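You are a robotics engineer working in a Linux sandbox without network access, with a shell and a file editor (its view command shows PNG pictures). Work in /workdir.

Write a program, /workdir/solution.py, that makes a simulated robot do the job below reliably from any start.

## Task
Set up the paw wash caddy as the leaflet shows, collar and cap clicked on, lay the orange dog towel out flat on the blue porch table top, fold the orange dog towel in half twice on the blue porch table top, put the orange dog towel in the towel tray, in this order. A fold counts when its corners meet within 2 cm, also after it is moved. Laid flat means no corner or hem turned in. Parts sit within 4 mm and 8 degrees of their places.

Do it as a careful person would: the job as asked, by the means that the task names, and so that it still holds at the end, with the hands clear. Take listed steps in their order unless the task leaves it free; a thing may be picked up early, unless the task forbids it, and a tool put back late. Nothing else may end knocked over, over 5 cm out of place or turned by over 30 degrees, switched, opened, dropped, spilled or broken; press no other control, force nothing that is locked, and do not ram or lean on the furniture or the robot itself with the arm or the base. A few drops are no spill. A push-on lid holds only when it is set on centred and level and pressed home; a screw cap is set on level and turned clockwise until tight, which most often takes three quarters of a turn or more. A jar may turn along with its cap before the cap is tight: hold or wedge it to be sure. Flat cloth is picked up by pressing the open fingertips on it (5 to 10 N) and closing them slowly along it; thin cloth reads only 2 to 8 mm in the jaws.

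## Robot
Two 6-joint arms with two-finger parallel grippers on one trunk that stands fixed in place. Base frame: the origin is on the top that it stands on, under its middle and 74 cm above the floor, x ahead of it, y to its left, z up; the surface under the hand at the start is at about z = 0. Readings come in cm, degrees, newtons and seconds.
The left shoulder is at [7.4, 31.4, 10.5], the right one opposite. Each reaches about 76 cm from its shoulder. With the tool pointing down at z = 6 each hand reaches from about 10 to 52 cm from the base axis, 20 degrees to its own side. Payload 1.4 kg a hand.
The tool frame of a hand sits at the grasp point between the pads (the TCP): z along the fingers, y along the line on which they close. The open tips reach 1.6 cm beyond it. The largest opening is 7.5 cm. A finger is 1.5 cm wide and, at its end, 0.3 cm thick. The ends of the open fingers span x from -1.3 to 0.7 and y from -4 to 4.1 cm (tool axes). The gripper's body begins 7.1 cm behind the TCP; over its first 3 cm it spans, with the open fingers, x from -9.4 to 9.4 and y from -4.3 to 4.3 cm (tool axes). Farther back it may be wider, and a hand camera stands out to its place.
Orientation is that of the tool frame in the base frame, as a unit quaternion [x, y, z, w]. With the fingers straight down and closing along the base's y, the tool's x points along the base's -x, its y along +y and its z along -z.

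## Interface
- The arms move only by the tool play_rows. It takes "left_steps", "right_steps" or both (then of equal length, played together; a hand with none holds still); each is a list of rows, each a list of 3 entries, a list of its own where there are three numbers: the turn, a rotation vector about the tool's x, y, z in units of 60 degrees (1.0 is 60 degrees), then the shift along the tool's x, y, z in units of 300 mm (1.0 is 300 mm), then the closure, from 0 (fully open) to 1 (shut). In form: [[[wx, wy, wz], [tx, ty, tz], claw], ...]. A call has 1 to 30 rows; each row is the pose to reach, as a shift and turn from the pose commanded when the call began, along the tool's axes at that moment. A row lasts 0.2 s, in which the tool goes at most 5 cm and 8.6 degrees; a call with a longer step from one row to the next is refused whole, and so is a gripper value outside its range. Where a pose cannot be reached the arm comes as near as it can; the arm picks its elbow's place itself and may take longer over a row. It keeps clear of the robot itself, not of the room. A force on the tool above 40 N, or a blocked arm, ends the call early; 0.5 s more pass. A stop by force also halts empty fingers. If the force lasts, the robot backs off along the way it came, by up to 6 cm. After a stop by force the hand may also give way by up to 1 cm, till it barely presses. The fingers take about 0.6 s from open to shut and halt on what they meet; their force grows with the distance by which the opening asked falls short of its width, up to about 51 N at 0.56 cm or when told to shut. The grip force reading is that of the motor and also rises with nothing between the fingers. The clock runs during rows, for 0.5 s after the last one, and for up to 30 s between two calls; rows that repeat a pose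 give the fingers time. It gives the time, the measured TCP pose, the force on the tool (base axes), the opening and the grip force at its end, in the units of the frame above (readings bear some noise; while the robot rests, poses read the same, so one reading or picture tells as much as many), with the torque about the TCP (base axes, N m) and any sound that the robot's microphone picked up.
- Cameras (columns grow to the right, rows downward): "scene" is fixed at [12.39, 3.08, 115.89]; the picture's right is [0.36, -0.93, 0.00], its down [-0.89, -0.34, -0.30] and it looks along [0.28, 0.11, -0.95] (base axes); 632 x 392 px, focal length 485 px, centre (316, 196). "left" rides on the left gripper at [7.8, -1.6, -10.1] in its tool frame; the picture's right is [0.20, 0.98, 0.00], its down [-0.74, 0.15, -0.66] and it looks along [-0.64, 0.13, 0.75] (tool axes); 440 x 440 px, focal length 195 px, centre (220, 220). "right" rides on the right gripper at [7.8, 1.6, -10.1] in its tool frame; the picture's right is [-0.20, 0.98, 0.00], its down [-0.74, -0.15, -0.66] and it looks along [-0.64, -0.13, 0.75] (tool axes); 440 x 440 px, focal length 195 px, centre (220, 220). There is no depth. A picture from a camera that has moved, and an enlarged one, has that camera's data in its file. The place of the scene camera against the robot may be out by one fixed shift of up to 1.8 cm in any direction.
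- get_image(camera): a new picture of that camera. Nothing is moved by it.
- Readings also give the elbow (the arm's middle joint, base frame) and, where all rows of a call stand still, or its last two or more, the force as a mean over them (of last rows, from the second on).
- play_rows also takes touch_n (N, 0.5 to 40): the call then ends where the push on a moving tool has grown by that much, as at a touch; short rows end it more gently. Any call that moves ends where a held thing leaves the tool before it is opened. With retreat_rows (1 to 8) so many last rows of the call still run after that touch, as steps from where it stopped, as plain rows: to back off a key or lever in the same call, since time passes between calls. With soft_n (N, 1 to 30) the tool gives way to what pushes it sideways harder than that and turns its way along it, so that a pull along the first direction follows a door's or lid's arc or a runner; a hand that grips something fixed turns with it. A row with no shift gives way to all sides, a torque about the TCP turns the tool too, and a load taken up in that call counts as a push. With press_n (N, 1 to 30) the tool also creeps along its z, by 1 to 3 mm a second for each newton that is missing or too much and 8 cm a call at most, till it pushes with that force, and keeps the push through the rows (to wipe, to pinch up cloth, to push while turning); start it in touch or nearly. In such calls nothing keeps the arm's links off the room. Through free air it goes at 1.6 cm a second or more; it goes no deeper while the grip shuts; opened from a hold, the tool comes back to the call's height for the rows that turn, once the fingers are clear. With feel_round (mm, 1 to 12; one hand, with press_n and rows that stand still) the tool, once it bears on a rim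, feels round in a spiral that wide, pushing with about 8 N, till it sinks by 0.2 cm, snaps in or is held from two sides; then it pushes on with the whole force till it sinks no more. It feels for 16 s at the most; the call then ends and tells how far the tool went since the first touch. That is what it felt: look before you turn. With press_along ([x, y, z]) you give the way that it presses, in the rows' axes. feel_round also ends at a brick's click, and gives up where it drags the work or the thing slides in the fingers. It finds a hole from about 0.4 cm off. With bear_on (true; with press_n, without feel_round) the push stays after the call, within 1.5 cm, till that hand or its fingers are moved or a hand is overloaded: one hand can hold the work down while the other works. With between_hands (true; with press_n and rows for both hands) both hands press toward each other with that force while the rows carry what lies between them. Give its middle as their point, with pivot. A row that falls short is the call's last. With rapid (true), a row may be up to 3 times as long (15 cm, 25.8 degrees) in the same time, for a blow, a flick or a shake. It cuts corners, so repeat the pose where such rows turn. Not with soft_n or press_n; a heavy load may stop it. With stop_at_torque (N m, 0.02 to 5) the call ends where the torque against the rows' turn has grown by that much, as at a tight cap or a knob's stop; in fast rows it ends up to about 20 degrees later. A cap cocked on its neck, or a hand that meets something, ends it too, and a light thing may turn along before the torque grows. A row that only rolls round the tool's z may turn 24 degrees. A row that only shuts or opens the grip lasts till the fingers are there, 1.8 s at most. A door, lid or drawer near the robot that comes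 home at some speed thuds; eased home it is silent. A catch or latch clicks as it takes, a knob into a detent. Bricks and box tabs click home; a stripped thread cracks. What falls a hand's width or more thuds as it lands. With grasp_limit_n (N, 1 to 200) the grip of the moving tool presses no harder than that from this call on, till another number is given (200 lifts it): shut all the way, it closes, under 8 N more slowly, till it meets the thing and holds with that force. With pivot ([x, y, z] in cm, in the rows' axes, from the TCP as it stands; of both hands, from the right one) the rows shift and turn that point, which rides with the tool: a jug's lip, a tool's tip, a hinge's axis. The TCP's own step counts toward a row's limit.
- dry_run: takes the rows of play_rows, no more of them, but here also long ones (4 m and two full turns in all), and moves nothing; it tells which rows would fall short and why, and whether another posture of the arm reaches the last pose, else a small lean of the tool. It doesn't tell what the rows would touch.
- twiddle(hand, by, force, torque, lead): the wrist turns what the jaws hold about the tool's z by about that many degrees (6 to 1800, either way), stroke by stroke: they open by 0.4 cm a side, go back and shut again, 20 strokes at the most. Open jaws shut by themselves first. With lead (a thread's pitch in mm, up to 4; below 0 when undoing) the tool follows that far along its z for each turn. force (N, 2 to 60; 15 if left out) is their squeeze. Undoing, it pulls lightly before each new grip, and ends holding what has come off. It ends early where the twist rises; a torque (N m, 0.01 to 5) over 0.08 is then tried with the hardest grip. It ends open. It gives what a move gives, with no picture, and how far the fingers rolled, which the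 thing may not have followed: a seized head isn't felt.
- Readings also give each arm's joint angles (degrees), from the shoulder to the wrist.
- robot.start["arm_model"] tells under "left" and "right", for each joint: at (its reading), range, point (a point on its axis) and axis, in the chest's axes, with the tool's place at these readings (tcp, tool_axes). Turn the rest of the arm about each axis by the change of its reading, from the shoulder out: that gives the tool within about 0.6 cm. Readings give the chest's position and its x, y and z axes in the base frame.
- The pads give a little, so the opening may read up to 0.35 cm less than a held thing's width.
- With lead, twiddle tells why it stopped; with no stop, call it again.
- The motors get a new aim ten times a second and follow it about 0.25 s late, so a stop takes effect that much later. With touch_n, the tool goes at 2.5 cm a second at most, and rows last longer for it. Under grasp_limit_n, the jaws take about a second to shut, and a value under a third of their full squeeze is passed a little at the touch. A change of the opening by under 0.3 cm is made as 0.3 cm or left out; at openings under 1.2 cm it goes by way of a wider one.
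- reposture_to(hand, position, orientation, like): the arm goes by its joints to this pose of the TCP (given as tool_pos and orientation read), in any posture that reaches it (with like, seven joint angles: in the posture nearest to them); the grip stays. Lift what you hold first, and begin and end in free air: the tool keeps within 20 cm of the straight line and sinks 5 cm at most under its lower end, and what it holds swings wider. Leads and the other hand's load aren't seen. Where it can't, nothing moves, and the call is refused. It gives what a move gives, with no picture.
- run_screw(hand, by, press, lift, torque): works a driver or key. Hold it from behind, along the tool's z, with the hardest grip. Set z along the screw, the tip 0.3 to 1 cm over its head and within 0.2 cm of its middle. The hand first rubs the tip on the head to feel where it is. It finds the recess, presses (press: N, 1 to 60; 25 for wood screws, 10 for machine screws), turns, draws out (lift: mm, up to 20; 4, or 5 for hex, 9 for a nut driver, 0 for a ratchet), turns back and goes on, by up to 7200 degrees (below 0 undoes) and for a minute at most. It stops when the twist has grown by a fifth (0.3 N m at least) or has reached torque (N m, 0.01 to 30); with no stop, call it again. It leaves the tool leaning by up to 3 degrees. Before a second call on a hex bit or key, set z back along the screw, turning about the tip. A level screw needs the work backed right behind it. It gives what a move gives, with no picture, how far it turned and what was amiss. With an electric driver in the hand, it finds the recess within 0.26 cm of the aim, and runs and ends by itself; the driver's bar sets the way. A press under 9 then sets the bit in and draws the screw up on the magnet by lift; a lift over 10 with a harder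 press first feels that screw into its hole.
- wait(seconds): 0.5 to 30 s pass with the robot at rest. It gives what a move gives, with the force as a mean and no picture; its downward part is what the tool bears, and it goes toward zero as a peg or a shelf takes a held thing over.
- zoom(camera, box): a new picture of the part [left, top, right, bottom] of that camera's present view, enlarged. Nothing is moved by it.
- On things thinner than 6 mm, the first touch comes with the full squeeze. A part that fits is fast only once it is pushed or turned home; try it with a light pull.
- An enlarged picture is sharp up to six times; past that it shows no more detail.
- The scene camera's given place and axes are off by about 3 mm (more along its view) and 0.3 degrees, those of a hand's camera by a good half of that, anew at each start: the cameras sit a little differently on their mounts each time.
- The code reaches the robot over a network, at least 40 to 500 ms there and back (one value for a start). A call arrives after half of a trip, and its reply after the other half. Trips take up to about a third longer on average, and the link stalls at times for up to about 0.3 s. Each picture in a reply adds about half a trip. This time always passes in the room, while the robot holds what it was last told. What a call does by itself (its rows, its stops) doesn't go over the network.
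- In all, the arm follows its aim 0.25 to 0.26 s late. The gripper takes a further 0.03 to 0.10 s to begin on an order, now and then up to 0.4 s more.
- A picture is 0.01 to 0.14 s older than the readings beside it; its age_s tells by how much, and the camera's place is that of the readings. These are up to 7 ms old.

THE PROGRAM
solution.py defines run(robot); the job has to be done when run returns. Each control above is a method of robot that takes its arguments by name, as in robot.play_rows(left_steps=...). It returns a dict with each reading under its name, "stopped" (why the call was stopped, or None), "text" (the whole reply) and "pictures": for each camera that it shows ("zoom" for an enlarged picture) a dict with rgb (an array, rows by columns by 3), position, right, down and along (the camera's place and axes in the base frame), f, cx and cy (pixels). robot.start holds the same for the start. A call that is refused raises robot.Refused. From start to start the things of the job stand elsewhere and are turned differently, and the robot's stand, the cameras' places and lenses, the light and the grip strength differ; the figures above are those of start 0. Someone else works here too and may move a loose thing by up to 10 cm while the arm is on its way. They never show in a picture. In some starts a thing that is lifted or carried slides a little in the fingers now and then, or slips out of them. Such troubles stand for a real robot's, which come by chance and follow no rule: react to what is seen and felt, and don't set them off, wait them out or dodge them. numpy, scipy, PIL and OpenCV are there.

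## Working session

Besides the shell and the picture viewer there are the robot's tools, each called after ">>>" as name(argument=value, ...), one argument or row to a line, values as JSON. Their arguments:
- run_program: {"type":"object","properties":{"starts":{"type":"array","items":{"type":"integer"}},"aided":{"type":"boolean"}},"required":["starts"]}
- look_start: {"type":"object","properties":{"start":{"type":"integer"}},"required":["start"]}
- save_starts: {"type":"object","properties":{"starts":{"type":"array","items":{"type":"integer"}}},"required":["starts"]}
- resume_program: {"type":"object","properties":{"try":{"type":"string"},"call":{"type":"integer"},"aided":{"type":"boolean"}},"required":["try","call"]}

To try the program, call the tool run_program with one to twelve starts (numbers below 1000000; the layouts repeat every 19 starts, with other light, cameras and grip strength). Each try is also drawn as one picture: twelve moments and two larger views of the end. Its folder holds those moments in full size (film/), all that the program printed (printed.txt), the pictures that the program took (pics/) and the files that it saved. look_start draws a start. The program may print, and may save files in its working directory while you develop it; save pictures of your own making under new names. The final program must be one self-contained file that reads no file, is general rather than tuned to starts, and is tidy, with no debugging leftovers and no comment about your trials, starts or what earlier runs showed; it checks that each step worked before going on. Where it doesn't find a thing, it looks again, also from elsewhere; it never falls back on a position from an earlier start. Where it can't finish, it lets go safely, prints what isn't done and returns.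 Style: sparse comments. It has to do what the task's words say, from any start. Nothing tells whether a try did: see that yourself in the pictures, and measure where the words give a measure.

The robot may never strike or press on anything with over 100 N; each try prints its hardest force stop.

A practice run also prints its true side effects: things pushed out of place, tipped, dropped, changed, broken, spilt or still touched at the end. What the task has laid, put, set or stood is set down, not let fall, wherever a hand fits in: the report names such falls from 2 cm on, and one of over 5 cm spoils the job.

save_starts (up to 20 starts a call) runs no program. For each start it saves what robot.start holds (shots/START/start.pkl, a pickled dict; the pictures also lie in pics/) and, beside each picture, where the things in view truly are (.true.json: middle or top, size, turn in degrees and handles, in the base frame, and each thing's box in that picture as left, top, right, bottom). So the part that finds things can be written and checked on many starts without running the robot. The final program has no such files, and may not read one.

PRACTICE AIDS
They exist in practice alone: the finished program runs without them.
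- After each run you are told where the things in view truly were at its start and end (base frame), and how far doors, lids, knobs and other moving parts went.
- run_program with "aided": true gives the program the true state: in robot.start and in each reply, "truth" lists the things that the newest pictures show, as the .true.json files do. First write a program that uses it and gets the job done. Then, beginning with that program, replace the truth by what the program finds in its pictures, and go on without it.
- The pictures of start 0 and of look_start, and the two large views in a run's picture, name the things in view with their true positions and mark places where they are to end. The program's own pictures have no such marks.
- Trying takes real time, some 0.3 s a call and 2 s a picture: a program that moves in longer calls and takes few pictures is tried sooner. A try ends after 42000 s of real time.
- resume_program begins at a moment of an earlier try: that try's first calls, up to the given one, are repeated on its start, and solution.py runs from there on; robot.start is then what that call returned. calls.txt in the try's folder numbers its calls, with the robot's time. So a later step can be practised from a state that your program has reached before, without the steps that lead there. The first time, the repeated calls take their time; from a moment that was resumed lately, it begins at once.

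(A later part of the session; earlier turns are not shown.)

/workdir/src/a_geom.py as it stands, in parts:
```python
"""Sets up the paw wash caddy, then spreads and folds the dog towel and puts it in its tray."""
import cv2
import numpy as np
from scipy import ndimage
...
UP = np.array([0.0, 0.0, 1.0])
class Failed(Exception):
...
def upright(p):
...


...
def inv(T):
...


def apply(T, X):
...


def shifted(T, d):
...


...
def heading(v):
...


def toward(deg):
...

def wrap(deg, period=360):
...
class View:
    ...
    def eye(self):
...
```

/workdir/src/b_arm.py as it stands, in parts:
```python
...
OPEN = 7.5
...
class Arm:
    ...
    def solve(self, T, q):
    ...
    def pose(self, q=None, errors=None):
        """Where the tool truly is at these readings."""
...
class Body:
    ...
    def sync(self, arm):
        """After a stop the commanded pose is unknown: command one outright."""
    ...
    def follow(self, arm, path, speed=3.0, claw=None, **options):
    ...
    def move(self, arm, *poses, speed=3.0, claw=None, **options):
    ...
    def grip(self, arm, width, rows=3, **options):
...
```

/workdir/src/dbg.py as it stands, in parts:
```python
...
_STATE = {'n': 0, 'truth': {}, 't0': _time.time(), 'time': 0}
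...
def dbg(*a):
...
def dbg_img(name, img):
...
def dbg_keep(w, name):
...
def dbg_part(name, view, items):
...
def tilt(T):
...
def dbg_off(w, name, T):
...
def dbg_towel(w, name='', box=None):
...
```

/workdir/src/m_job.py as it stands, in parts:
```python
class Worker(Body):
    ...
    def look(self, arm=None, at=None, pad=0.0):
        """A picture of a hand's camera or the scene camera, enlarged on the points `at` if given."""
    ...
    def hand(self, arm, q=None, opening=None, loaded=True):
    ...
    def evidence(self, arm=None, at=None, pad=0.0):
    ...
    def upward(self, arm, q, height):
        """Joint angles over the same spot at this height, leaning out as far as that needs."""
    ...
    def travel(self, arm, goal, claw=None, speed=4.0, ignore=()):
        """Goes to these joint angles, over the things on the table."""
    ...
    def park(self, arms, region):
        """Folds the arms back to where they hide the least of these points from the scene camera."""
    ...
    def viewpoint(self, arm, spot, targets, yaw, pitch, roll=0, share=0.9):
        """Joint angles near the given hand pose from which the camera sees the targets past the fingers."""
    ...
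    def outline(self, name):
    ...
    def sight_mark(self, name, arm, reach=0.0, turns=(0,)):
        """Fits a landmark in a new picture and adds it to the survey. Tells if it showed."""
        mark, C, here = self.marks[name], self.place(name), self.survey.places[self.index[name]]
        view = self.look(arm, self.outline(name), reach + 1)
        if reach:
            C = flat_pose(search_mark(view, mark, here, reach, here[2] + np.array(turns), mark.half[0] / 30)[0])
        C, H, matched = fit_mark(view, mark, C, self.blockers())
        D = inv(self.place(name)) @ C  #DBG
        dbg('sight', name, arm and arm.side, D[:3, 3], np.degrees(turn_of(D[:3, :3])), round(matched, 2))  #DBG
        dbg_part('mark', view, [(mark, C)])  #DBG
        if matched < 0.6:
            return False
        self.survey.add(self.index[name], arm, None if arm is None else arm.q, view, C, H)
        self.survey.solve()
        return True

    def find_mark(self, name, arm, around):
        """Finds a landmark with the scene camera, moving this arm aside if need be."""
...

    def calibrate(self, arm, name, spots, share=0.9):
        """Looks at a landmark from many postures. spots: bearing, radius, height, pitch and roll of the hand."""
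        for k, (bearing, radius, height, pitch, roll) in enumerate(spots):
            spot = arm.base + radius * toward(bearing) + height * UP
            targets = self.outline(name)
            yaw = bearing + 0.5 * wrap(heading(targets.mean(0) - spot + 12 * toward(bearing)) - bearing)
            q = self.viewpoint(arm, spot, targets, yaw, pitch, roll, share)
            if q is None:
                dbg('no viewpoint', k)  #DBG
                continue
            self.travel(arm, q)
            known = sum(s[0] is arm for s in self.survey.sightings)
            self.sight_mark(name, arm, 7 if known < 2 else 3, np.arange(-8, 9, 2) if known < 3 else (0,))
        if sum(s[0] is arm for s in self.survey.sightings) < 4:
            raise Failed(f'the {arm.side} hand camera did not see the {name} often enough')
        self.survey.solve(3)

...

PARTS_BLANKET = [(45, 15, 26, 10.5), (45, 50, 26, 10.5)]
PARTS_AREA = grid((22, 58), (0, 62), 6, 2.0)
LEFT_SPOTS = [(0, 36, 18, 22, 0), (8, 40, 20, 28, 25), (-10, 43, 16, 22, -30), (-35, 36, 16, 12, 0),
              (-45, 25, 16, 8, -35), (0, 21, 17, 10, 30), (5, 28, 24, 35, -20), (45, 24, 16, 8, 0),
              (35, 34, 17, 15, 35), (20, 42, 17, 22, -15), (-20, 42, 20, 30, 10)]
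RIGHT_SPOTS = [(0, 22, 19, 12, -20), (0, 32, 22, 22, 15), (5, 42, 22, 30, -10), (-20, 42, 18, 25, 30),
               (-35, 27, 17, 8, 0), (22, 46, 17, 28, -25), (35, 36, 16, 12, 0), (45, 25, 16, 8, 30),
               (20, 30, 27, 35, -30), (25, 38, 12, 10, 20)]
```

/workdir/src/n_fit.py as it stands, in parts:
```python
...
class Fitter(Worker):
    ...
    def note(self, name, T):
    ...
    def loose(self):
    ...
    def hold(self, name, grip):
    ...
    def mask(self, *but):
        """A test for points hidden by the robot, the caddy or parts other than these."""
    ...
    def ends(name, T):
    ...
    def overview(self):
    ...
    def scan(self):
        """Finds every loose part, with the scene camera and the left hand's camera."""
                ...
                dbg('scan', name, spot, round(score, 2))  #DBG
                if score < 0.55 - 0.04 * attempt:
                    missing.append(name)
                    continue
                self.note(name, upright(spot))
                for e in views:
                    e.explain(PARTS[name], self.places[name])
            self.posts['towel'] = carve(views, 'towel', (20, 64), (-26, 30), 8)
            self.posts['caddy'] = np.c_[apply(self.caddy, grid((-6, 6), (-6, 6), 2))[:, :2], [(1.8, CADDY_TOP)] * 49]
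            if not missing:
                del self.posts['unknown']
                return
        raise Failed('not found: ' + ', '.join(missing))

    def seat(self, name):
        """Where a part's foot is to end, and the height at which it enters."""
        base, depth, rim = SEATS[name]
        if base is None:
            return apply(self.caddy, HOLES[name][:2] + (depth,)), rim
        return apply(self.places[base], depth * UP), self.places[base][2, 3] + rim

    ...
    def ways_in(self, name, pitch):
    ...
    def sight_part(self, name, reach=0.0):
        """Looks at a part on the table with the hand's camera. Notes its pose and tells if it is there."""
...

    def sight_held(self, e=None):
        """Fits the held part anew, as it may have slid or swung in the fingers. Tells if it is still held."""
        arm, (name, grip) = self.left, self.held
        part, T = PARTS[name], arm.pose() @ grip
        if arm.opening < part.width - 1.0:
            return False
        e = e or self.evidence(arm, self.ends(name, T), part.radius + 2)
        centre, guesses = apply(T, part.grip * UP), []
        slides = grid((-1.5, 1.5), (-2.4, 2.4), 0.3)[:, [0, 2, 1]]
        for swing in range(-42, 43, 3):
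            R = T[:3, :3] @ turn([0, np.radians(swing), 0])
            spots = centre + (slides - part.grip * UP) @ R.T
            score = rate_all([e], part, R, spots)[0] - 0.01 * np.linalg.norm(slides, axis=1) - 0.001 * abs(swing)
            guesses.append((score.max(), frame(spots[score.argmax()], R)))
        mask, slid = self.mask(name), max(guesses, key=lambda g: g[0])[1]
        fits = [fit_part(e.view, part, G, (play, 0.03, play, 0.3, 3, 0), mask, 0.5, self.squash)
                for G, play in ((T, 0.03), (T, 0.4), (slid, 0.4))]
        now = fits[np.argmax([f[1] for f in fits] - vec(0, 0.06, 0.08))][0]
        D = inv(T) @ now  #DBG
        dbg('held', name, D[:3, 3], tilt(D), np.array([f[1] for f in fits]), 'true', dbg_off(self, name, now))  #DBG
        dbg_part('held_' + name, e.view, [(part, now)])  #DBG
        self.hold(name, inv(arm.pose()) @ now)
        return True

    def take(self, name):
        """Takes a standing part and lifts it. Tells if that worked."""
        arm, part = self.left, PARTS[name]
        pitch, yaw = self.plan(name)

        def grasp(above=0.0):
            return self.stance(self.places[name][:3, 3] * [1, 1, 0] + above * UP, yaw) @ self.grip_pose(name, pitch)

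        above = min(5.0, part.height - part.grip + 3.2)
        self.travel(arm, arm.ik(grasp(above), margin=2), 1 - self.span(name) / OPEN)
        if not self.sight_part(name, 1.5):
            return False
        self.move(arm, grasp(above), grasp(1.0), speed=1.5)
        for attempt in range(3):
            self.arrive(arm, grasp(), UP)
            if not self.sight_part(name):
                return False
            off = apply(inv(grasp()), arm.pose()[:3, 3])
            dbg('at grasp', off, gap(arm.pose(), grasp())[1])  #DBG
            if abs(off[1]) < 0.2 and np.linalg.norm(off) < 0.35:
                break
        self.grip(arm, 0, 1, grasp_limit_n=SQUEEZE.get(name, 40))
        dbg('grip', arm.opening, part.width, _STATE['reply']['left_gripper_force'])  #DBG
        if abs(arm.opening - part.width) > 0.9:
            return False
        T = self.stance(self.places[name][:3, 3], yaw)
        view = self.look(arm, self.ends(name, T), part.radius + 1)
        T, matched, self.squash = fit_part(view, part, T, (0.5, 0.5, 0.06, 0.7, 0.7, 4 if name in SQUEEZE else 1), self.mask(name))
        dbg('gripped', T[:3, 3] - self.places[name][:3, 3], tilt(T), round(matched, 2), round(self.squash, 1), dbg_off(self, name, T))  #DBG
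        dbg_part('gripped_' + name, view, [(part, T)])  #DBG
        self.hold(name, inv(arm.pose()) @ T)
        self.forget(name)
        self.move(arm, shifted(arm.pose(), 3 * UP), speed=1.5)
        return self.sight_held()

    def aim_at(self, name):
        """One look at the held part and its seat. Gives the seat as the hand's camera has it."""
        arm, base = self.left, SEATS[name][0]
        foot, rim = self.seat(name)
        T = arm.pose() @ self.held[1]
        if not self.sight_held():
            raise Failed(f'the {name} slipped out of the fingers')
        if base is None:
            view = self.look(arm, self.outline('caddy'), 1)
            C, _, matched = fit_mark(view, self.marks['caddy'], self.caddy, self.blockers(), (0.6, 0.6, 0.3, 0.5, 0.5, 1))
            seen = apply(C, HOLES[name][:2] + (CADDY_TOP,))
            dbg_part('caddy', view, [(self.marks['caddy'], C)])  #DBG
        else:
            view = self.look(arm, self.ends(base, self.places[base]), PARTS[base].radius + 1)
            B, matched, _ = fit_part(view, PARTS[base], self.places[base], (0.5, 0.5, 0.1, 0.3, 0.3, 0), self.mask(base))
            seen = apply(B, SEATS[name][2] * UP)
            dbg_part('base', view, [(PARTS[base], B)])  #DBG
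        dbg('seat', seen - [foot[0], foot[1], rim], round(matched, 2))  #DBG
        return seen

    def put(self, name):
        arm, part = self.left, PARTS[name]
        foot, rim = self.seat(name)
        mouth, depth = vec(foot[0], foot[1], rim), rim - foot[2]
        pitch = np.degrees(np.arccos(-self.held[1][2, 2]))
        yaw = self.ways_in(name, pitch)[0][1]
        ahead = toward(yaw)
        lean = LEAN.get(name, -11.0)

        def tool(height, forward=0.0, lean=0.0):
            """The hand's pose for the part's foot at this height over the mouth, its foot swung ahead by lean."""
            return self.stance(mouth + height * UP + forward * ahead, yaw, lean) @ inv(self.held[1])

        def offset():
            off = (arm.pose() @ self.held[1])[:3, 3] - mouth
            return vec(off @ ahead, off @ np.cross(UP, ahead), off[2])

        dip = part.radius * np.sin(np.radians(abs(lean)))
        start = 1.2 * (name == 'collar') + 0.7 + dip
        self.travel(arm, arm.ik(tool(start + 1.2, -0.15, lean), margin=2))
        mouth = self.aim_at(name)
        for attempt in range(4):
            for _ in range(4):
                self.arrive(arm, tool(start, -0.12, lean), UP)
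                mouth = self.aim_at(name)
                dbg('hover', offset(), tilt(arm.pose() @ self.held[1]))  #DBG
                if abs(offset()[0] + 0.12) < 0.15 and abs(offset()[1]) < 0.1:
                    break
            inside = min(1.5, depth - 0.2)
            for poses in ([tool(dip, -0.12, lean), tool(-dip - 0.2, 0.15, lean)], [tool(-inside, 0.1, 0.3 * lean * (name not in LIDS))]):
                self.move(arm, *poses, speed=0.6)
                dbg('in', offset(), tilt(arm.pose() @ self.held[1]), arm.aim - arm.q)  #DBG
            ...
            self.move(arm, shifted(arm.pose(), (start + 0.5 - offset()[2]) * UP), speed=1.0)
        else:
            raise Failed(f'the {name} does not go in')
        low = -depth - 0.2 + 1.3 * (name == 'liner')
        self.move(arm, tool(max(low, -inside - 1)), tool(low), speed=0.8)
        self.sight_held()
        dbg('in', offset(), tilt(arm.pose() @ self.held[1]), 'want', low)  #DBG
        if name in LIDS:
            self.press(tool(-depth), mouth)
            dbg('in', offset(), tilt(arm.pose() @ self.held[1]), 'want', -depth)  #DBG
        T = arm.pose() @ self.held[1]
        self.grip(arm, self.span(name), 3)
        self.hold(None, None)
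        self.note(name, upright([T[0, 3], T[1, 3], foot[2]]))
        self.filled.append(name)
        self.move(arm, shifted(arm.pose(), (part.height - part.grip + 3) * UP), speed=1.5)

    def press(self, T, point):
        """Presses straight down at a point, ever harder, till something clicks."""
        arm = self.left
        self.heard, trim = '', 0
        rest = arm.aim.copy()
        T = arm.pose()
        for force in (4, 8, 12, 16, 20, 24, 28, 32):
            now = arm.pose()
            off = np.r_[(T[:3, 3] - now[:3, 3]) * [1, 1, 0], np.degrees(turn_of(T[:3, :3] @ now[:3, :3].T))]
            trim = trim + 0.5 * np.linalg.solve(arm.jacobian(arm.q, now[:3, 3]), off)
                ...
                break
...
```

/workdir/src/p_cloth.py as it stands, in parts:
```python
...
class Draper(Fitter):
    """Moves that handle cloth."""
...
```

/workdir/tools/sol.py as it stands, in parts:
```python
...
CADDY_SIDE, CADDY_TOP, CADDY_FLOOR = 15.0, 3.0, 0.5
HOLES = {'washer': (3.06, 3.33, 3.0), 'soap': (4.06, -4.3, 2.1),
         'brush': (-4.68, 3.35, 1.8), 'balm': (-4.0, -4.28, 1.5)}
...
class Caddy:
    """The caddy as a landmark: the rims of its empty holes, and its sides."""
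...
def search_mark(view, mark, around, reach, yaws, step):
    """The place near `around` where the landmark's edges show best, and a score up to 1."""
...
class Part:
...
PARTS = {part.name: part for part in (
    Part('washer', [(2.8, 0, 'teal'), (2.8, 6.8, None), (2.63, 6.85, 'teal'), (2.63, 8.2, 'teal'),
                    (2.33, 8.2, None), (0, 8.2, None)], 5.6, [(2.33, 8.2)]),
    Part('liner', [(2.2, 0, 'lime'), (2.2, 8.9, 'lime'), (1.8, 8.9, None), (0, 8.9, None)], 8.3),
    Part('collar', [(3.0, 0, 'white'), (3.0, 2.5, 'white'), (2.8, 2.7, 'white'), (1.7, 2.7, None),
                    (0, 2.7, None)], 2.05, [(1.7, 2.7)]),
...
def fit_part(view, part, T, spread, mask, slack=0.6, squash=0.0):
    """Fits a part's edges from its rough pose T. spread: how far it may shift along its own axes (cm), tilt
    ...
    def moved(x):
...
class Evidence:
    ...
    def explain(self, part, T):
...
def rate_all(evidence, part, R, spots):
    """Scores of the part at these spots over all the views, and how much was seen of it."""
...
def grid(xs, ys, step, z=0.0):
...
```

```bash
cd /workdir && python3 - <<'E'
import re
p='src/m_job.py'; s=open(p).read()
a=s.index("    def calibrate(self, arm, name, spots, share=0.9):")
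b=s.index("PARTS_BLANKET = ")
s=s[:a]+'''    def moved(self, name):
        """Tells if the scene camera shows a landmark in a new place, and notes that place."""
        old = self.index[name]
        here, mark = self.survey.places[old], Caddy(HOLES) if name == 'caddy' else self.marks[name]
        view = self.look(None, self.outline(name), 12)
        place, score = search_mark(view, mark, here, 12, here[2] + np.arange(-36, 37, 4), mark.half[0] / 20)
        dbg('moved?', name, place - here, round(score, 2))  #DBG
        if score < 0.4 or np.abs((place - here) / [1.0, 1.0, 5]).max() < 1:
            return False
        self.index[name] = len(self.survey.places)
        self.survey.places.append(place)
        if self.sight_mark(name, None, 0.5):
            return True
        self.index[name] = old
        self.survey.places.pop()
        return False

    def calibrate(self, arm, name, spots, share=0.9, least=4):
        """Looks at a landmark from many postures. spots: bearing, radius, height, pitch and roll of the hand."""
        sightings = self.survey.sightings
        for attempt in range(3):
            first = len(sightings)
            for bearing, radius, height, pitch, roll in spots:
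                bearing += (0, 5, -5)[attempt]
                spot = arm.base + radius * toward(bearing) + height * UP
                targets = self.outline(name)
                yaw = bearing + 0.5 * wrap(heading(targets.mean(0) - spot + 12 * toward(bearing)) - bearing)
                q = self.viewpoint(arm, spot, targets, yaw, pitch, roll, share)
                if q is not None:
                    self.travel(arm, q)
                    known = sum(s[0] is arm for s in sightings)
                    self.sight_mark(name, arm, 7 if known < 2 else 3, np.arange(-8, 9, 2) if known < 3 else (0,))
            self.park([arm], self.outline(name))
            last = len(sightings)
            if self.moved(name):
                del sightings[first:last]
                self.survey.solve(3)
            elif sum(s[0] is arm for s in sightings) >= least:
                self.survey.solve(3)
                return
        raise Failed(f'the {arm.side} hand camera did not see the {name} often enough')

    def ready_left(self):
        for arm in self.arms:
            arm.aim = self.upward(arm, arm.q, arm.read[2, 3] + 1.5)
            self.sync(arm)
        self.park(self.arms, PARTS_AREA)
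        self.find_mark('caddy', self.left, (45, 20))
        self.calibrate(self.left, 'caddy', LEFT_SPOTS, least=6)

    def ready_right(self):
        self.park(self.arms, grid((22, 58), (-48, 20), 6, 2.0))
        self.find_mark('tray', self.right, (45, -25))
        self.fence_tray()
        self.calibrate(self.right, 'tray', RIGHT_SPOTS, 0.65)
        self.calibrate(self.right, 'caddy', FAR_SPOTS, 0.7)

    def fence_tray(self):
        ground = apply(self.place('tray'), grid((-12, 12), (-8, 8), 2))
        self.posts['tray'] = np.c_[ground[:, :2], [(2.3, CADDY_TOP)] * len(ground)]


'''+s[b:]
s=s.rstrip('\n')+"\nFAR_SPOTS = [(55, 48, 18, 30, 0), (45, 53, 16, 35, -25), (60, 38, 17, 15, 25)]\n"
open(p,'w').write(s)

p='src/n_fit.py'; s=open(p).read()
s=s.replace('''            self.posts['caddy'] = np.c_[apply(self.caddy, grid((-6, 6), (-6, 6), 2))[:, :2], [(1.8, CADDY_TOP)] * 49]
''','''            self.fence_caddy()
''')
s=s.replace('''    def seat(self, name):
''','''    def fence_caddy(self):
        self.posts['caddy'] = np.c_[apply(self.caddy, grid((-6, 6), (-6, 6), 2))[:, :2], [(1.8, CADDY_TOP)] * 49]
        for name in self.filled:
            self.note(name, upright(self.seat(name)[0]))

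    def undisturbed(self):
        """Tells if no loose part is seen to be missing from its place."""
        views = self.overview() + [self.evidence(self.left)]
        for name in self.loose():
            own = [copy.copy(e) for e in views]
            for e in own:
                e.free = e.free.copy()
                for other, T in self.places.items():
                    if other != name:
                        e.explain(PARTS[other], T)
            score, seen = rate_all(own, PARTS[name], np.eye(3), self.places[name][:3, 3] + grid((-0.6, 0.6), (-0.6, 0.6), 0.6))
            if seen.min() > 0.5 and score.max() < 0.2:
                dbg('gone', name, score.max(), seen.min())  #DBG
                return False
        return True

    def seat(self, name):
''')
s=s.replace('''    def take(self, name):
        """Takes a standing part and lifts it. Tells if that worked."""''','''    def take(self, name, wary):
        """Takes a standing part and lifts it."""''')
s=s.replace('''        if not self.sight_part(name, 1.5):
            return False
''','''        if not self.sight_part(name, 1.5) or wary and not self.undisturbed():
            raise Failed('a part was moved')
''')
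s=s.replace('''            if not self.sight_part(name):
                return False
''','''            if not self.sight_part(name):
                raise Failed(f'the {name} was moved')
''')
s=s.replace('''        if abs(arm.opening - part.width) > 0.9:
            return False
        T = self.stance''','''        if abs(arm.opening - part.width) > 0.9:
            raise Failed(f'the fingers missed the {name}')
        T = self.stance''')
s=s.replace('''        self.move(arm, shifted(arm.pose(), 3 * UP), speed=1.5)
        return self.sight_held()
''','''        self.move(arm, shifted(arm.pose(), 3 * UP), speed=1.5)
        self.sight_held()
''')
s=s.replace('''        """Fits the held part anew, as it may have slid or swung in the fingers. Tells if it is still held."""
        arm, (name, grip) = self.left, self.held
        part, T = PARTS[name], arm.pose() @ grip
        if arm.opening < part.width - 1.0:
            return False
        e = e or self.evidence''','''        """Fits the held part anew, as it may have slid or swung in the fingers."""
        arm, (name, grip) = self.left, self.held
        part, T = PARTS[name], arm.pose() @ grip
        if not self.holds():
            raise Failed(f'the {name} slipped out of the fingers')
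        e = self.evidence''')
s=s.replace("    def sight_held(self, e=None):",'''    def holds(self):
        return bool(self.held) and self.left.claw > 0.9 and self.left.opening > PARTS[self.held[0]].width - 1.0

    def sight_held(self):''')
s=s.replace('''        self.hold(name, inv(arm.pose()) @ now)
        return True
''','''        self.hold(name, inv(arm.pose()) @ now)
''')
s=s.replace('''        T = arm.pose() @ self.held[1]
        if not self.sight_held():
            raise Failed(f'the {name} slipped out of the fingers')
        if base is None:''','''        self.sight_held()
        if base is None:''')
s=s.replace('''round(matched, 2))  #DBG
        return seen
''','''round(matched, 2))  #DBG
        if matched < 0.3:
            raise Failed(f'the place for the {name} is not where it was')
        return seen
''')
s=s.replace('''        yaw = self.ways_in(name, pitch)[0][1]
''','''        ways = self.ways_in(name, pitch)
        if not ways:
            raise Failed(f'the place for the {name} is out of reach')
        yaw = ways[0][1]
''')
s=s.replace('''        mouth = self.aim_at(name)
        for attempt in range(4):
''','''        mouth = self.aim_at(name)
        self.heard = ''
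        for attempt in range(4):
''')
s=s.replace('''            self.press(tool(-depth), mouth)
''','''            self.press(mouth)
''')
s=s.replace('''        self.move(arm, shifted(arm.pose(), (part.height - part.grip + 3) * UP), speed=1.5)

    def press(self, T, point):''','''        self.move(arm, shifted(arm.pose(), (part.height - part.grip + 3) * UP), speed=1.5)
        view = self.look(arm, self.ends(name, self.places[name]), part.radius + 1)
        S, matched, _ = fit_part(view, part, self.places[name], (0.4, 0.4, 0.4, 2, 2, 0), self.mask(name))
        dbg('SEATED', name, S[:3, 3] - foot, tilt(S), round(matched, 2), self.heard, dbg_off(self, name, upright(foot)))  #DBG
        dbg_part('seated_' + name, view, [(part, S)])  #DBG

    def press(self, point):''')
s=s.replace('''        self.heard, trim = '', 0
        rest = arm.aim.copy()
        T = arm.pose()
        for force in (4, 8, 12, 16, 20, 24, 28, 32):
''','''        T, rest, trim = arm.pose(), arm.aim.copy(), 0
        for force in range(4, 41, 4):
''')
s=s.rstrip('\n')+'''

    def recover(self):
        """Lifts the hand clear and finds out anew where things are."""
        arm = self.left
        if not arm.synced:
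            self.sync(arm)
        if not self.holds():
            self.hold(None, None)
            self.grip(arm, min(OPEN, max(arm.opening + 1.5, 4)))
        self.follow(arm, [self.upward(arm, arm.q, h) for h in np.linspace(arm.pose()[2, 3], 19, 8)], 2.0)
        self.posts['unknown'] = PARTS_BLANKET
        self.park([arm], PARTS_AREA)
        if self.moved('caddy'):
            self.fence_caddy()
        if self.held:
            del self.posts['unknown']
        else:
            self.scan()

    def assemble(self):
        self.scan()
        for name in PARTS:
            for attempt in range(5):
                try:
                    if not self.held:
                        self.take(name, attempt == 0)
                    self.put(name)
                    break
                except Failed as why:
                    dbg('FAILED', name, why)  #DBG
                    dbg_img('failed', self.look(self.left).rgb)  #DBG
                    dbg_keep(self, 'failed')  #DBG
                    if name in self.filled:
                        break
                    if attempt == 4:
                        raise
                    self.recover()
'''
open(p,'w').write(s)
p='src/a_geom.py'; s=open(p).read()
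s=s.replace("import cv2\n","import copy\n\nimport cv2\n",1)
open(p,'w').write(s)
E
cat > /tmp/exp.py <<'E'
def run(robot):
    w=Draper(robot)
    try:
        w.ready_left(); dbg_keep(w,'ready')
        w.assemble(); dbg_keep(w,'done')
        w.ready_right(); dbg_keep(w,'both')
        dbg_towel(w,'start')
        print('assembled', _STATE['n'], round(_time.time()-_STATE['t0']))
    except Failed as why:
        print('FAILED', why)
E
python3 tools/build.py /tmp/exp.py
```

```text
1732 lines
```

>>> run_program(
  starts=[20,24,29,33],
  aided=true,
)

```text
start 20: the program ran to its end; ended at 118 s after 76 calls; force stops 0; side effects: pw cup is still touched; picture: runs/027_start20/film.png
truly, at the start (base frame, cm): paw washer middle [35.4, 25.7, 4.1], turned -41.0 degrees; paw soap middle [37.3, 17.8, 5.0], turned -82.0 degrees; paw balm stick middle [24.9, 28.3, 3.8], turned 156.0 degrees; mud brush middle [42.4, 42.4, 3.5], turned 105.0 degrees; bristle liner middle [32.1, 35.5, 4.5], turned -106.0 degrees; splash collar middle [28.6, 49.1, 1.4], turned -148.0 degrees; balm cap middle [42.7, 52.8, 1.1], turned -133.0 degrees; orange dog towel middle [42.1, -5.3, 2.3], its own corners [[46.0, -7.9, 0.3], [51.5, 2.0, 0.3], [47.5, -4.9, 6.5], [37.0, -19.8, 0.5]], 25% lying open; blue porch table top top [57.5, 0.0, 0.0], turned -180.0 degrees; tray top [40.0, -35.0, 0.4], turned -90.0 degrees; towel tray middle [40.0, -35.0, 1.5], turned -90.0 degrees; paw wash caddy middle [50.0, 29.5, 1.5], turned -90.0 degrees
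truly, at the end (base frame, cm): paw washer middle [10.9, 45.4, 20.3], turned 92.0 degrees; paw soap middle [37.3, 17.8, 5.0], turned -82.0 degrees; paw balm stick middle [24.9, 28.3, 3.8], turned 156.0 degrees; mud brush middle [42.4, 42.4, 3.5], turned 105.0 degrees; bristle liner middle [32.1, 35.5, 4.5], turned -106.0 degrees; splash collar middle [28.6, 49.1, 1.4], turned -148.0 degrees; balm cap middle [42.7, 52.8, 1.1], turned -133.0 degrees; orange dog towel middle [42.1, -5.3, 2.3], its own corners [[46.0, -7.9, 0.3], [51.5, 2.0, 0.3], [47.5, -4.9, 6.5], [37.0, -19.8, 0.5]], 25% lying open; blue porch table top top [57.5, 0.0, 0.0], turned -180.0 degrees; tray top [40.0, -35.0, 0.4], turned -90.0 degrees; towel tray middle [40.0, -35.0, 1.5], turned -90.0 degrees
FAILED the place for the washer is out of reach

start 24: the program ran to its end; ended at 138 s after 100 calls; force stops 0; side effects: pw liner is still touched; picture: runs/027_start24/film.png
truly, at the start (base frame, cm): paw washer middle [45.1, 16.4, 4.1], turned 170.0 degrees; paw soap middle [25.8, 9.4, 5.0], turned -90.0 degrees; paw balm stick middle [34.1, 25.6, 3.8], turned -173.0 degrees; mud brush middle [22.5, 56.5, 3.5], turned 172.0 degrees; bristle liner middle [36.5, 13.9, 4.5], turned 174.0 degrees; splash collar middle [41.2, 45.6, 1.4], turned -108.0 degrees; balm cap middle [27.9, 33.3, 1.1], turned 99.0 degrees; orange dog towel middle [41.3, 0.7, 2.2], its own corners [[44.5, -2.1, 0.6], [53.6, 2.4, 0.3], [45.4, -0.1, 3.0], [29.4, -13.2, 1.2]], 28% lying open; blue porch table top top [52.5, 0.0, 0.0], turned -180.0 degrees; tray top [35.0, -35.0, 0.4], turned -90.0 degrees; paw wash caddy middle [45.0, 29.5, 1.5], turned -90.0 degrees; towel tray middle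 [35.0, -35.0, 1.5], turned -90.0 degrees; leaflet middle [69.8, 22.8, 13.3], turned -75.0 degrees
truly, at the end (base frame, cm): paw washer middle [47.9, 32.9, 4.6], turned -168.0 degrees; paw soap middle [25.8, 9.4, 5.0], turned -90.0 degrees; paw balm stick middle [34.1, 25.6, 3.8], turned -173.0 degrees; mud brush middle [22.5, 56.5, 3.5], turned 172.0 degrees; bristle liner middle [10.0, 46.7, 18.2], turned -83.0 degrees; splash collar middle [41.2, 45.6, 1.4], turned -108.0 degrees; balm cap middle [27.9, 33.3, 1.1], turned 99.0 degrees; orange dog towel middle [41.3, 0.7, 2.2], its own corners [[44.5, -2.1, 0.6], [53.6, 2.4, 0.3], [45.4, -0.1, 3.0], [29.4, -13.2, 1.2]], 28% lying open; blue porch table top top [52.5, 0.0, 0.0], turned -180.0 degrees; tray top [35.0, -35.0, 0.4], turned -90.0 degrees; towel tray middle [35.0, -35.0, 1.5], turned -90.0 degrees; paw wash caddy middle [45.0, 29.5, 1.5], turned -90.0 degrees
FAILED the place for the liner is out of reach

start 29: the program ran to its end; ended at 378 s after 233 calls; force stops 0; side effects: none; picture: runs/027_start29/film.png
truly, at the start (base frame, cm): paw washer middle [32.6, 27.6, 4.1], turned -110.0 degrees; paw soap middle [30.5, 18.6, 5.0], turned -151.0 degrees; paw balm stick middle [43.9, 9.7, 3.8], turned 4.0 degrees; mud brush middle [23.3, 20.6, 3.5], turned 19.0 degrees; bristle liner middle [31.7, 37.0, 4.5], turned 178.0 degrees; splash collar middle [43.8, 45.5, 1.4], turned -131.0 degrees; balm cap middle [28.9, 42.9, 1.1], turned -38.0 degrees; orange dog towel middle [46.2, 2.2, 2.3], its own corners [[49.8, 0.7, 0.3], [54.5, 10.8, 0.3], [49.2, 4.8, 5.5], [42.4, -12.4, 0.3]], 25% lying open; blue porch table top top [57.5, 0.0, 0.0], turned -180.0 degrees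; tray top [40.0, -35.0, 0.4], turned -90.0 degrees; towel tray middle [40.0, -35.0, 1.5], turned -90.0 degrees; paw wash caddy middle [50.0, 29.5, 1.5], turned -90.0 degrees; leaflet middle [74.1, 32.7, 13.3], turned -99.0 degrees
truly, at the end (base frame, cm): paw washer middle [53.1, 32.7, 4.6], turned -72.0 degrees; paw soap middle [30.5, 18.6, 5.0], turned -151.0 degrees; paw balm stick middle [43.9, 9.7, 3.8], turned 4.0 degrees; mud brush middle [23.3, 20.6, 3.5], turned 19.0 degrees; bristle liner middle [53.2, 32.7, 5.4], turned 147.0 degrees; splash collar middle [53.1, 32.7, 8.9], turned -151.0 degrees; balm cap middle [28.9, 42.9, 1.1], turned -38.0 degrees; orange dog towel middle [46.2, 2.2, 2.3], its own corners [[49.8, 0.7, 0.3], [54.5, 10.8, 0.3], [49.2, 4.8, 5.5], [42.4, -12.4, 0.3]], 25% lying open; blue porch table top top [57.5, 0.0, 0.0], turned -180.0 degrees; tray top [40.0, -35.0, 0.4], turned -90.0 degrees; paw wash caddy middle [50.0, 29.5, 1.5], turned -90.0 degrees; towel tray middle [40.0, -35.0, 1.5], turned -90.0 degrees
FAILED the soap was moved

start 33: the program ran to its end; ended at 96 s after 66 calls; force stops 0; side effects: none; picture: runs/027_start33/film.png
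truly, at the start (base frame, cm): paw washer middle [35.6, 12.6, 4.1], turned 131.0 degrees; paw soap middle [24.9, 20.2, 5.0], turned 24.0 degrees; paw balm stick middle [31.7, 34.7, 3.8], turned 56.0 degrees; mud brush middle [27.9, 42.5, 3.5], turned 9.0 degrees; bristle liner middle [31.2, 25.2, 4.5], turned -180.0 degrees; splash collar middle [38.6, 48.0, 1.4], turned 14.0 degrees; balm cap middle [36.8, 21.0, 1.1], turned -3.0 degrees; orange dog towel middle [40.8, -1.5, 2.4], its own corners [[45.6, -3.1, 0.3], [50.4, 7.3, 0.3], [44.4, 0.3, 6.7], [34.9, -17.8, 2.0]], 24% lying open; blue porch table top top [57.5, 0.0, 0.0], turned -180.0 degrees; tray top [40.0, -35.0, 0.4], turned -90.0 degrees; towel tray middle [40.0, -35.0, 1.5], turned -90.0 degrees; paw wash caddy middle [50.0, 29.5, 1.5], turned -90.0 degrees
truly, at the end (base frame, cm): paw washer middle [35.6, 12.6, 4.1], turned 131.0 degrees; paw soap middle [24.9, 20.2, 5.0], turned 24.0 degrees; paw balm stick middle [31.7, 34.7, 3.8], turned 56.0 degrees; mud brush middle [27.9, 42.5, 3.5], turned 9.0 degrees; bristle liner middle [31.2, 25.2, 4.5], turned -180.0 degrees; splash collar middle [38.6, 48.0, 1.4], turned 14.0 degrees; balm cap middle [36.8, 21.0, 1.1], turned -3.0 degrees; orange dog towel middle [40.8, -1.5, 2.4], its own corners [[45.6, -3.1, 0.3], [50.4, 7.3, 0.3], [44.4, 0.3, 6.7], [34.9, -17.8, 2.0]], 24% lying open; blue porch table top top [57.5, 0.0, 0.0], turned -180.0 degrees; tray top [40.0, -35.0, 0.4], turned -90.0 degrees; towel tray middle [40.0, -35.0, 1.5], turned -90.0 degrees
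FAILED not found: balm
```

```bash
cd /workdir; cat > tools/l.sh <<'E'
#!/bin/bash
# usage: l.sh run [pattern-to-drop]  -> compact log
cd /workdir; grep -v -E "${2:-travel|sight }" runs/$1/log.txt | sed -E 's/  +/ /g; s/\[ /[/g; s/ \]/]/g; s/([0-9]\.[0-9][0-9])[0-9]+/\1/g; s/ t=[0-9]+ r=[0-9]+//' | cut -c1-180
E
chmod +x tools/l.sh; for s in 20 24; do echo == $s; tools/l.sh 027_start$s | tail -28; done; echo; echo == 29; tools/l.sh 027_start29 | grep -E "scan|FAILED|SEATED|see |plan|gone|moved"; echo == 33; tools/l.sh 027_start33
```

```text
== 20
[5] find caddy [49.5 31. 0.] 1.0
[30] moved? caddy [4.5 -1.88 -4.] 0.4
[43] scan washer [35.21 26.65 0.] 0.95
[43] scan liner [31.82 36.43 0.] 0.9
[43] scan collar [28.17 50.41 0.] 0.92
[43] scan soap [37.08 18.62 0.] 0.78
[43] scan brush [42.13 43.48 0.] 0.77
[43] scan balm [24.45 29.25 0.] 0.77
[43] scan cap [42.61 54.26 0.] 0.92
[43] plan washer [2.22 24. -56.53]
[45] see washer [-0.23 -0.21 -0.03] 0.83 0.86
[51] see washer [0.12 0.05 0.02] 0.69 0.85
[51] at grasp [0.04 -0.15 0.05] 0.31
[52] grip 5.49 5.6 32.1
[53] gripped [-0.01 -0.14 -0.1] [-0.45 0.96] 0.72 -1.0 [-0.05 -0.19 -0.1]
[55] held washer [0.03 0. -0.02] [-0.08 0.06] [0.7 0.68 0.66] true [0.15 -0.15 -0.06]
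[55] FAILED washer the place for the washer is out of reach
[59] moved? caddy [-0.75 -1.88 16.] 0.42
[60] FAILED washer the place for the washer is out of reach
[64] moved? caddy [-0.75 -1.88 16.] 0.41
[65] FAILED washer the place for the washer is out of reach
[69] moved? caddy [-0.75 -1.88 16.] 0.41
[70] FAILED washer the place for the washer is out of reach
[74] moved? caddy [-0.75 -1.88 16.] 0.42
[75] FAILED washer the place for the washer is out of reach
== 24
[60] held washer [0. 0.01 -0.] [0.01 -0.04] [0.74 0.75 0.74] true [0.04 0.09 0.17]
[61] seat [-0.09 -0.02 0.23] 0.98
[61] hover [-0.12 0.03 1.12] [11.14 0.75]
[62] in [0.12 0.1 -0.58] [10.69 0.42] [0.24 1.05 0.57 -0.66 0.43 0.37]
[63] in [-0.07 0.05 -1.36] [3.41 0.01] [0.19 -1.92 0.97 -1.25 -0.6 -0.34]
[64] held washer [-0.18 -0.01 0.03] [0.5 0.12] [0.71 0.8 0.75] true [-0.01 -0.05 0.2]
[64] entered? [-0.26 0.04 -1.32] [3.91 0.16]
[66] held washer [-0.03 -0. 0.01] [0.12 0.06] [0.81 0.87 0.31] true [0.06 -0.06 0.14]
[66] in [-0.22 0.04 -2.49] [0.17 -0.02] want -2.7
[69] SEATED washer [-0.14 0.02 0.32] [1. 0.09] 0.89 [0.16 -0.07 0.]
[69] plan liner [2.36 32. -28.34]
[71] see liner [-0.11 0.11 0.] 0.78 0.86
[77] see liner [0.32 -0.14 -0.02] 0.92 0.87
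[77] at grasp [0.4 -0.07 -0.26] 0.11
[79] see liner [0.05 0.1 -0.01] 0.83 0.87
[79] at grasp [0.01 -0.11 0.07] 0.27
[80] grip 4.12 4.4 10.9
[81] gripped [0.04 -0.07 -0.04] [-0.7 -0.53] 0.86 2.7 [0.13 -0.13 -0.12]
[83] held liner [0.01 -0. 0.01] [-0.11 -0.05] [0.82 0.86 0.84] true [0.33 -0.15 0.07]
[83] FAILED liner the place for the liner is out of reach
[87] moved? caddy [0. 0. 0.] 0.64
[87] FAILED liner the place for the liner is out of reach
[91] moved? caddy [0. 0. 0.] 0.64
[91] FAILED liner the place for the liner is out of reach
[95] moved? caddy [0. 0. 0.] 0.64
[95] FAILED liner the place for the liner is out of reach
[99] moved? caddy [0. 0. 0.] 0.64
[99] FAILED liner the place for the liner is out of reach

== 29
[30] moved? caddy [0. 0. 0.] 0.69
[43] scan washer [32.32 26.94 0.] 0.92
[43] scan liner [31.55 36.25 0.] 0.92
[43] scan collar [43.88 44.99 0.] 0.94
[43] scan soap [30.33 17.68 0.] 0.82
[43] scan brush [22.97 19.81 0.] 0.87
[43] scan balm [43.92 8.75 0.] 0.88
[43] scan cap [28.84 42.1 0.] 0.86
[43] plan washer [2.26 28. -36.62]
[45] see washer [0.07 -0.27 0.02] 0.79 0.87
[51] see washer [0.08 0.02 -0.04] 0.74 0.86
[75] SEATED washer [0.1 0.11 0.11] [-1.22 -0.91] 0.66 [-0.04 0.23 0.]
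[75] plan liner [2.2 40. 13.76]
[77] see liner [0.09 0.17 0.02] 0.97 0.86
[83] see liner [0.01 0.03 0.02] 0.94 0.86
[85] see liner [0.04 0.02 0.04] 0.92 0.86
[106] SEATED liner [0.13 0.01 0.31] [-0.57 0.11] 0.65 [-0.1 0.12 -0.15]
[106] plan collar [2.6 20. 21.58]
[108] see collar [-0.8 -0.17 0.08] 0.98 0.87
[114] see collar [0.32 0.09 0.07] 0.98 0.85
[116] see collar [-0. -0.06 0.01] 0.98 0.85
[140] SEATED collar [0.22 -0.06 0.49] [-0.23 0.01] 1.0 snap [-0.2 0.12 -0.2]
[140] plan soap [1.2 40. -26.85]
[142] see soap [0.16 -0.01 -0.01] 0.68 0.77
[148] see soap [-0.41 0.09 0.08] 0.72 0.22
[148] FAILED soap the soap was moved
[153] moved? caddy [0. 0. 0.] 0.66
[164] scan soap [30.32 17.72 0.] 0.84
[164] scan brush [22.99 19.79 0.] 0.87
[164] scan balm [43.98 8.68 0.] 0.87
[164] scan cap [28.79 42.12 0.] 0.85
[164] plan soap [1.17 44. -26.79]
[166] see soap [-0.02 0.03 -0.03] 0.62 0.74
[169] see soap [-0.19 0.03 0.15] 0.71 0.15
[169] FAILED soap the soap was moved
[174] moved? caddy [0. 0. 0.] 0.66
[185] scan soap [30.34 17.7 0.] 0.85
[185] scan brush [22.99 19.76 0.] 0.87
[185] scan balm [43.88 8.72 0.] 0.88
[185] scan cap [28.81 42.1 0.] 0.85
[185] plan soap [1.17 44. -26.81]
[187] see soap [0.11 0.03 -0.02] 0.58 0.7
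[190] see soap [-0.32 0.02 0.1] 0.63 0.17
[190] FAILED soap the soap was moved
[195] moved? caddy [0. 0. 0.] 0.66
[206] scan soap [30.34 17.7 0.] 0.84
[206] scan brush [22.99 19.79 0.] 0.86
[206] scan balm [43.9 8.71 0.] 0.87
[206] scan cap [28.81 42.1 0.] 0.85
[206] plan soap [1.17 44. -26.81]
[208] see soap [0.04 0.05 -0.02] 0.61 0.69
[211] see soap [-0.26 -0. 0.13] 0.72 0.18
[211] FAILED soap the soap was moved
[216] moved? caddy [0. 0. 0.] 0.67
[227] scan soap [30.34 17.7 0.] 0.84
[227] scan brush [23. 19.8 0.] 0.88
[227] scan balm [43.92 8.76 0.] 0.87
[227] scan cap [28.81 42.1 0.] 0.85
[227] plan soap [1.17 44. -26.81]
[229] see soap [0.02 0.07 -0.03] 0.6 0.7
[232] see soap [-0.17 -0.04 0.03] 0.51 0.07
[232] FAILED soap the soap was moved
== 33
[5] find caddy [49. 29.5 0.] 1.0
[30] moved? caddy [2.62 -1.88 8.] 0.54
[44] scan washer [35.47 12.43 0.] 0.94
[44] scan liner [31.13 25.12 0.] 0.9
[44] scan collar [38.73 48.32 0.] 0.86
[44] scan soap [24.83 20.1 0.] 0.65
[44] scan brush [27.93 42.62 0.] 0.85
[44] scan balm [31.73 34.72 0.] 0.45
[44] scan cap [36.89 20.74 0.] 0.86
[55] scan washer [35.48 12.45 0.] 0.95
[55] scan liner [31.13 25.12 0.] 0.9
[55] scan collar [38.79 48.33 0.] 0.87
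[55] scan soap [24.83 20.1 0.] 0.65
[55] scan brush [27.9 42.6 0.] 0.85
[55] scan balm [31.73 34.72 0.] 0.43
[55] scan cap [36.91 20.74 0.] 0.87
[66] scan washer [35.5 12.41 0.] 0.95
[66] scan liner [31.13 25.12 0.] 0.91
[66] scan collar [38.73 48.33 0.] 0.83
[66] scan soap [24.83 20.1 0.] 0.65
[66] scan brush [27.93 42.62 0.] 0.85
[66] scan balm [31.73 34.72 0.] 0.45
[66] scan cap [36.87 20.83 0.] 0.86
```

```bash
cd /workdir && ls runs/027_start33/pics | head -80 | tr '\n' ' '; ls runs/027_start29/*soap* | head -5; python3 tools/mont.py v/a.png 3 1.0 runs/027_start29/d0142_see_soap.jpg runs/027_start29/d0148_see_soap.jpg runs/027_start29/d0169_see_soap.jpg $(ls runs/027_start33/pics/*.png | tail -3) $(ls runs/027_start20/pics/*zoom*.png | tail -1)
```

```text
000_left.json 000_left.png 000_right.json 000_right.png 000_scene.json 000_scene.png 006_scene.json 006_scene.png 007_zoom.json 007_zoom.png 009_zoom.json 009_zoom.png 012_zoom.json 012_zoom.png 014_zoom.json 014_zoom.png 017_zoom.json 017_zoom.png 019_zoom.json 019_zoom.png 022_zoom.json 022_zoom.png 024_zoom.json 024_zoom.png 027_zoom.json 027_zoom.png 029_zoom.json 029_zoom.png 032_zoom.json 032_zoom.png 034_zoom.json 034_zoom.png 037_zoom.json 037_zoom.png 038_zoom.json 038_zoom.png 040_left.json 040_left.png 041_left.json 041_left.png 044_left.json 044_left.png 046_left.json 046_left.png 048_left.json 048_left.png 051_scene.json 051_scene.png 052_zoom.json 052_zoom.png 053_zoom.json 053_zoom.png 056_left.json 056_left.png 058_left.json 058_left.png 060_left.json 060_left.png 063_left.json 063_left.png 065_zoom.json 065_zoom.png 066_zoom.json 066_zoom.png 069_left.json 069_left.png 071_left.json 071_left.png 073_left.json 073_left.png 076_left.json 076_left.png 078_zoom.json 078_zoom.png 079_zoom.json 079_zoom.png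 runs/027_start29/d0142_see_soap.jpg
runs/027_start29/d0148_see_soap.jpg
runs/027_start29/d0166_see_soap.jpg
runs/027_start29/d0169_see_soap.jpg
runs/027_start29/d0187_see_soap.jpg
```

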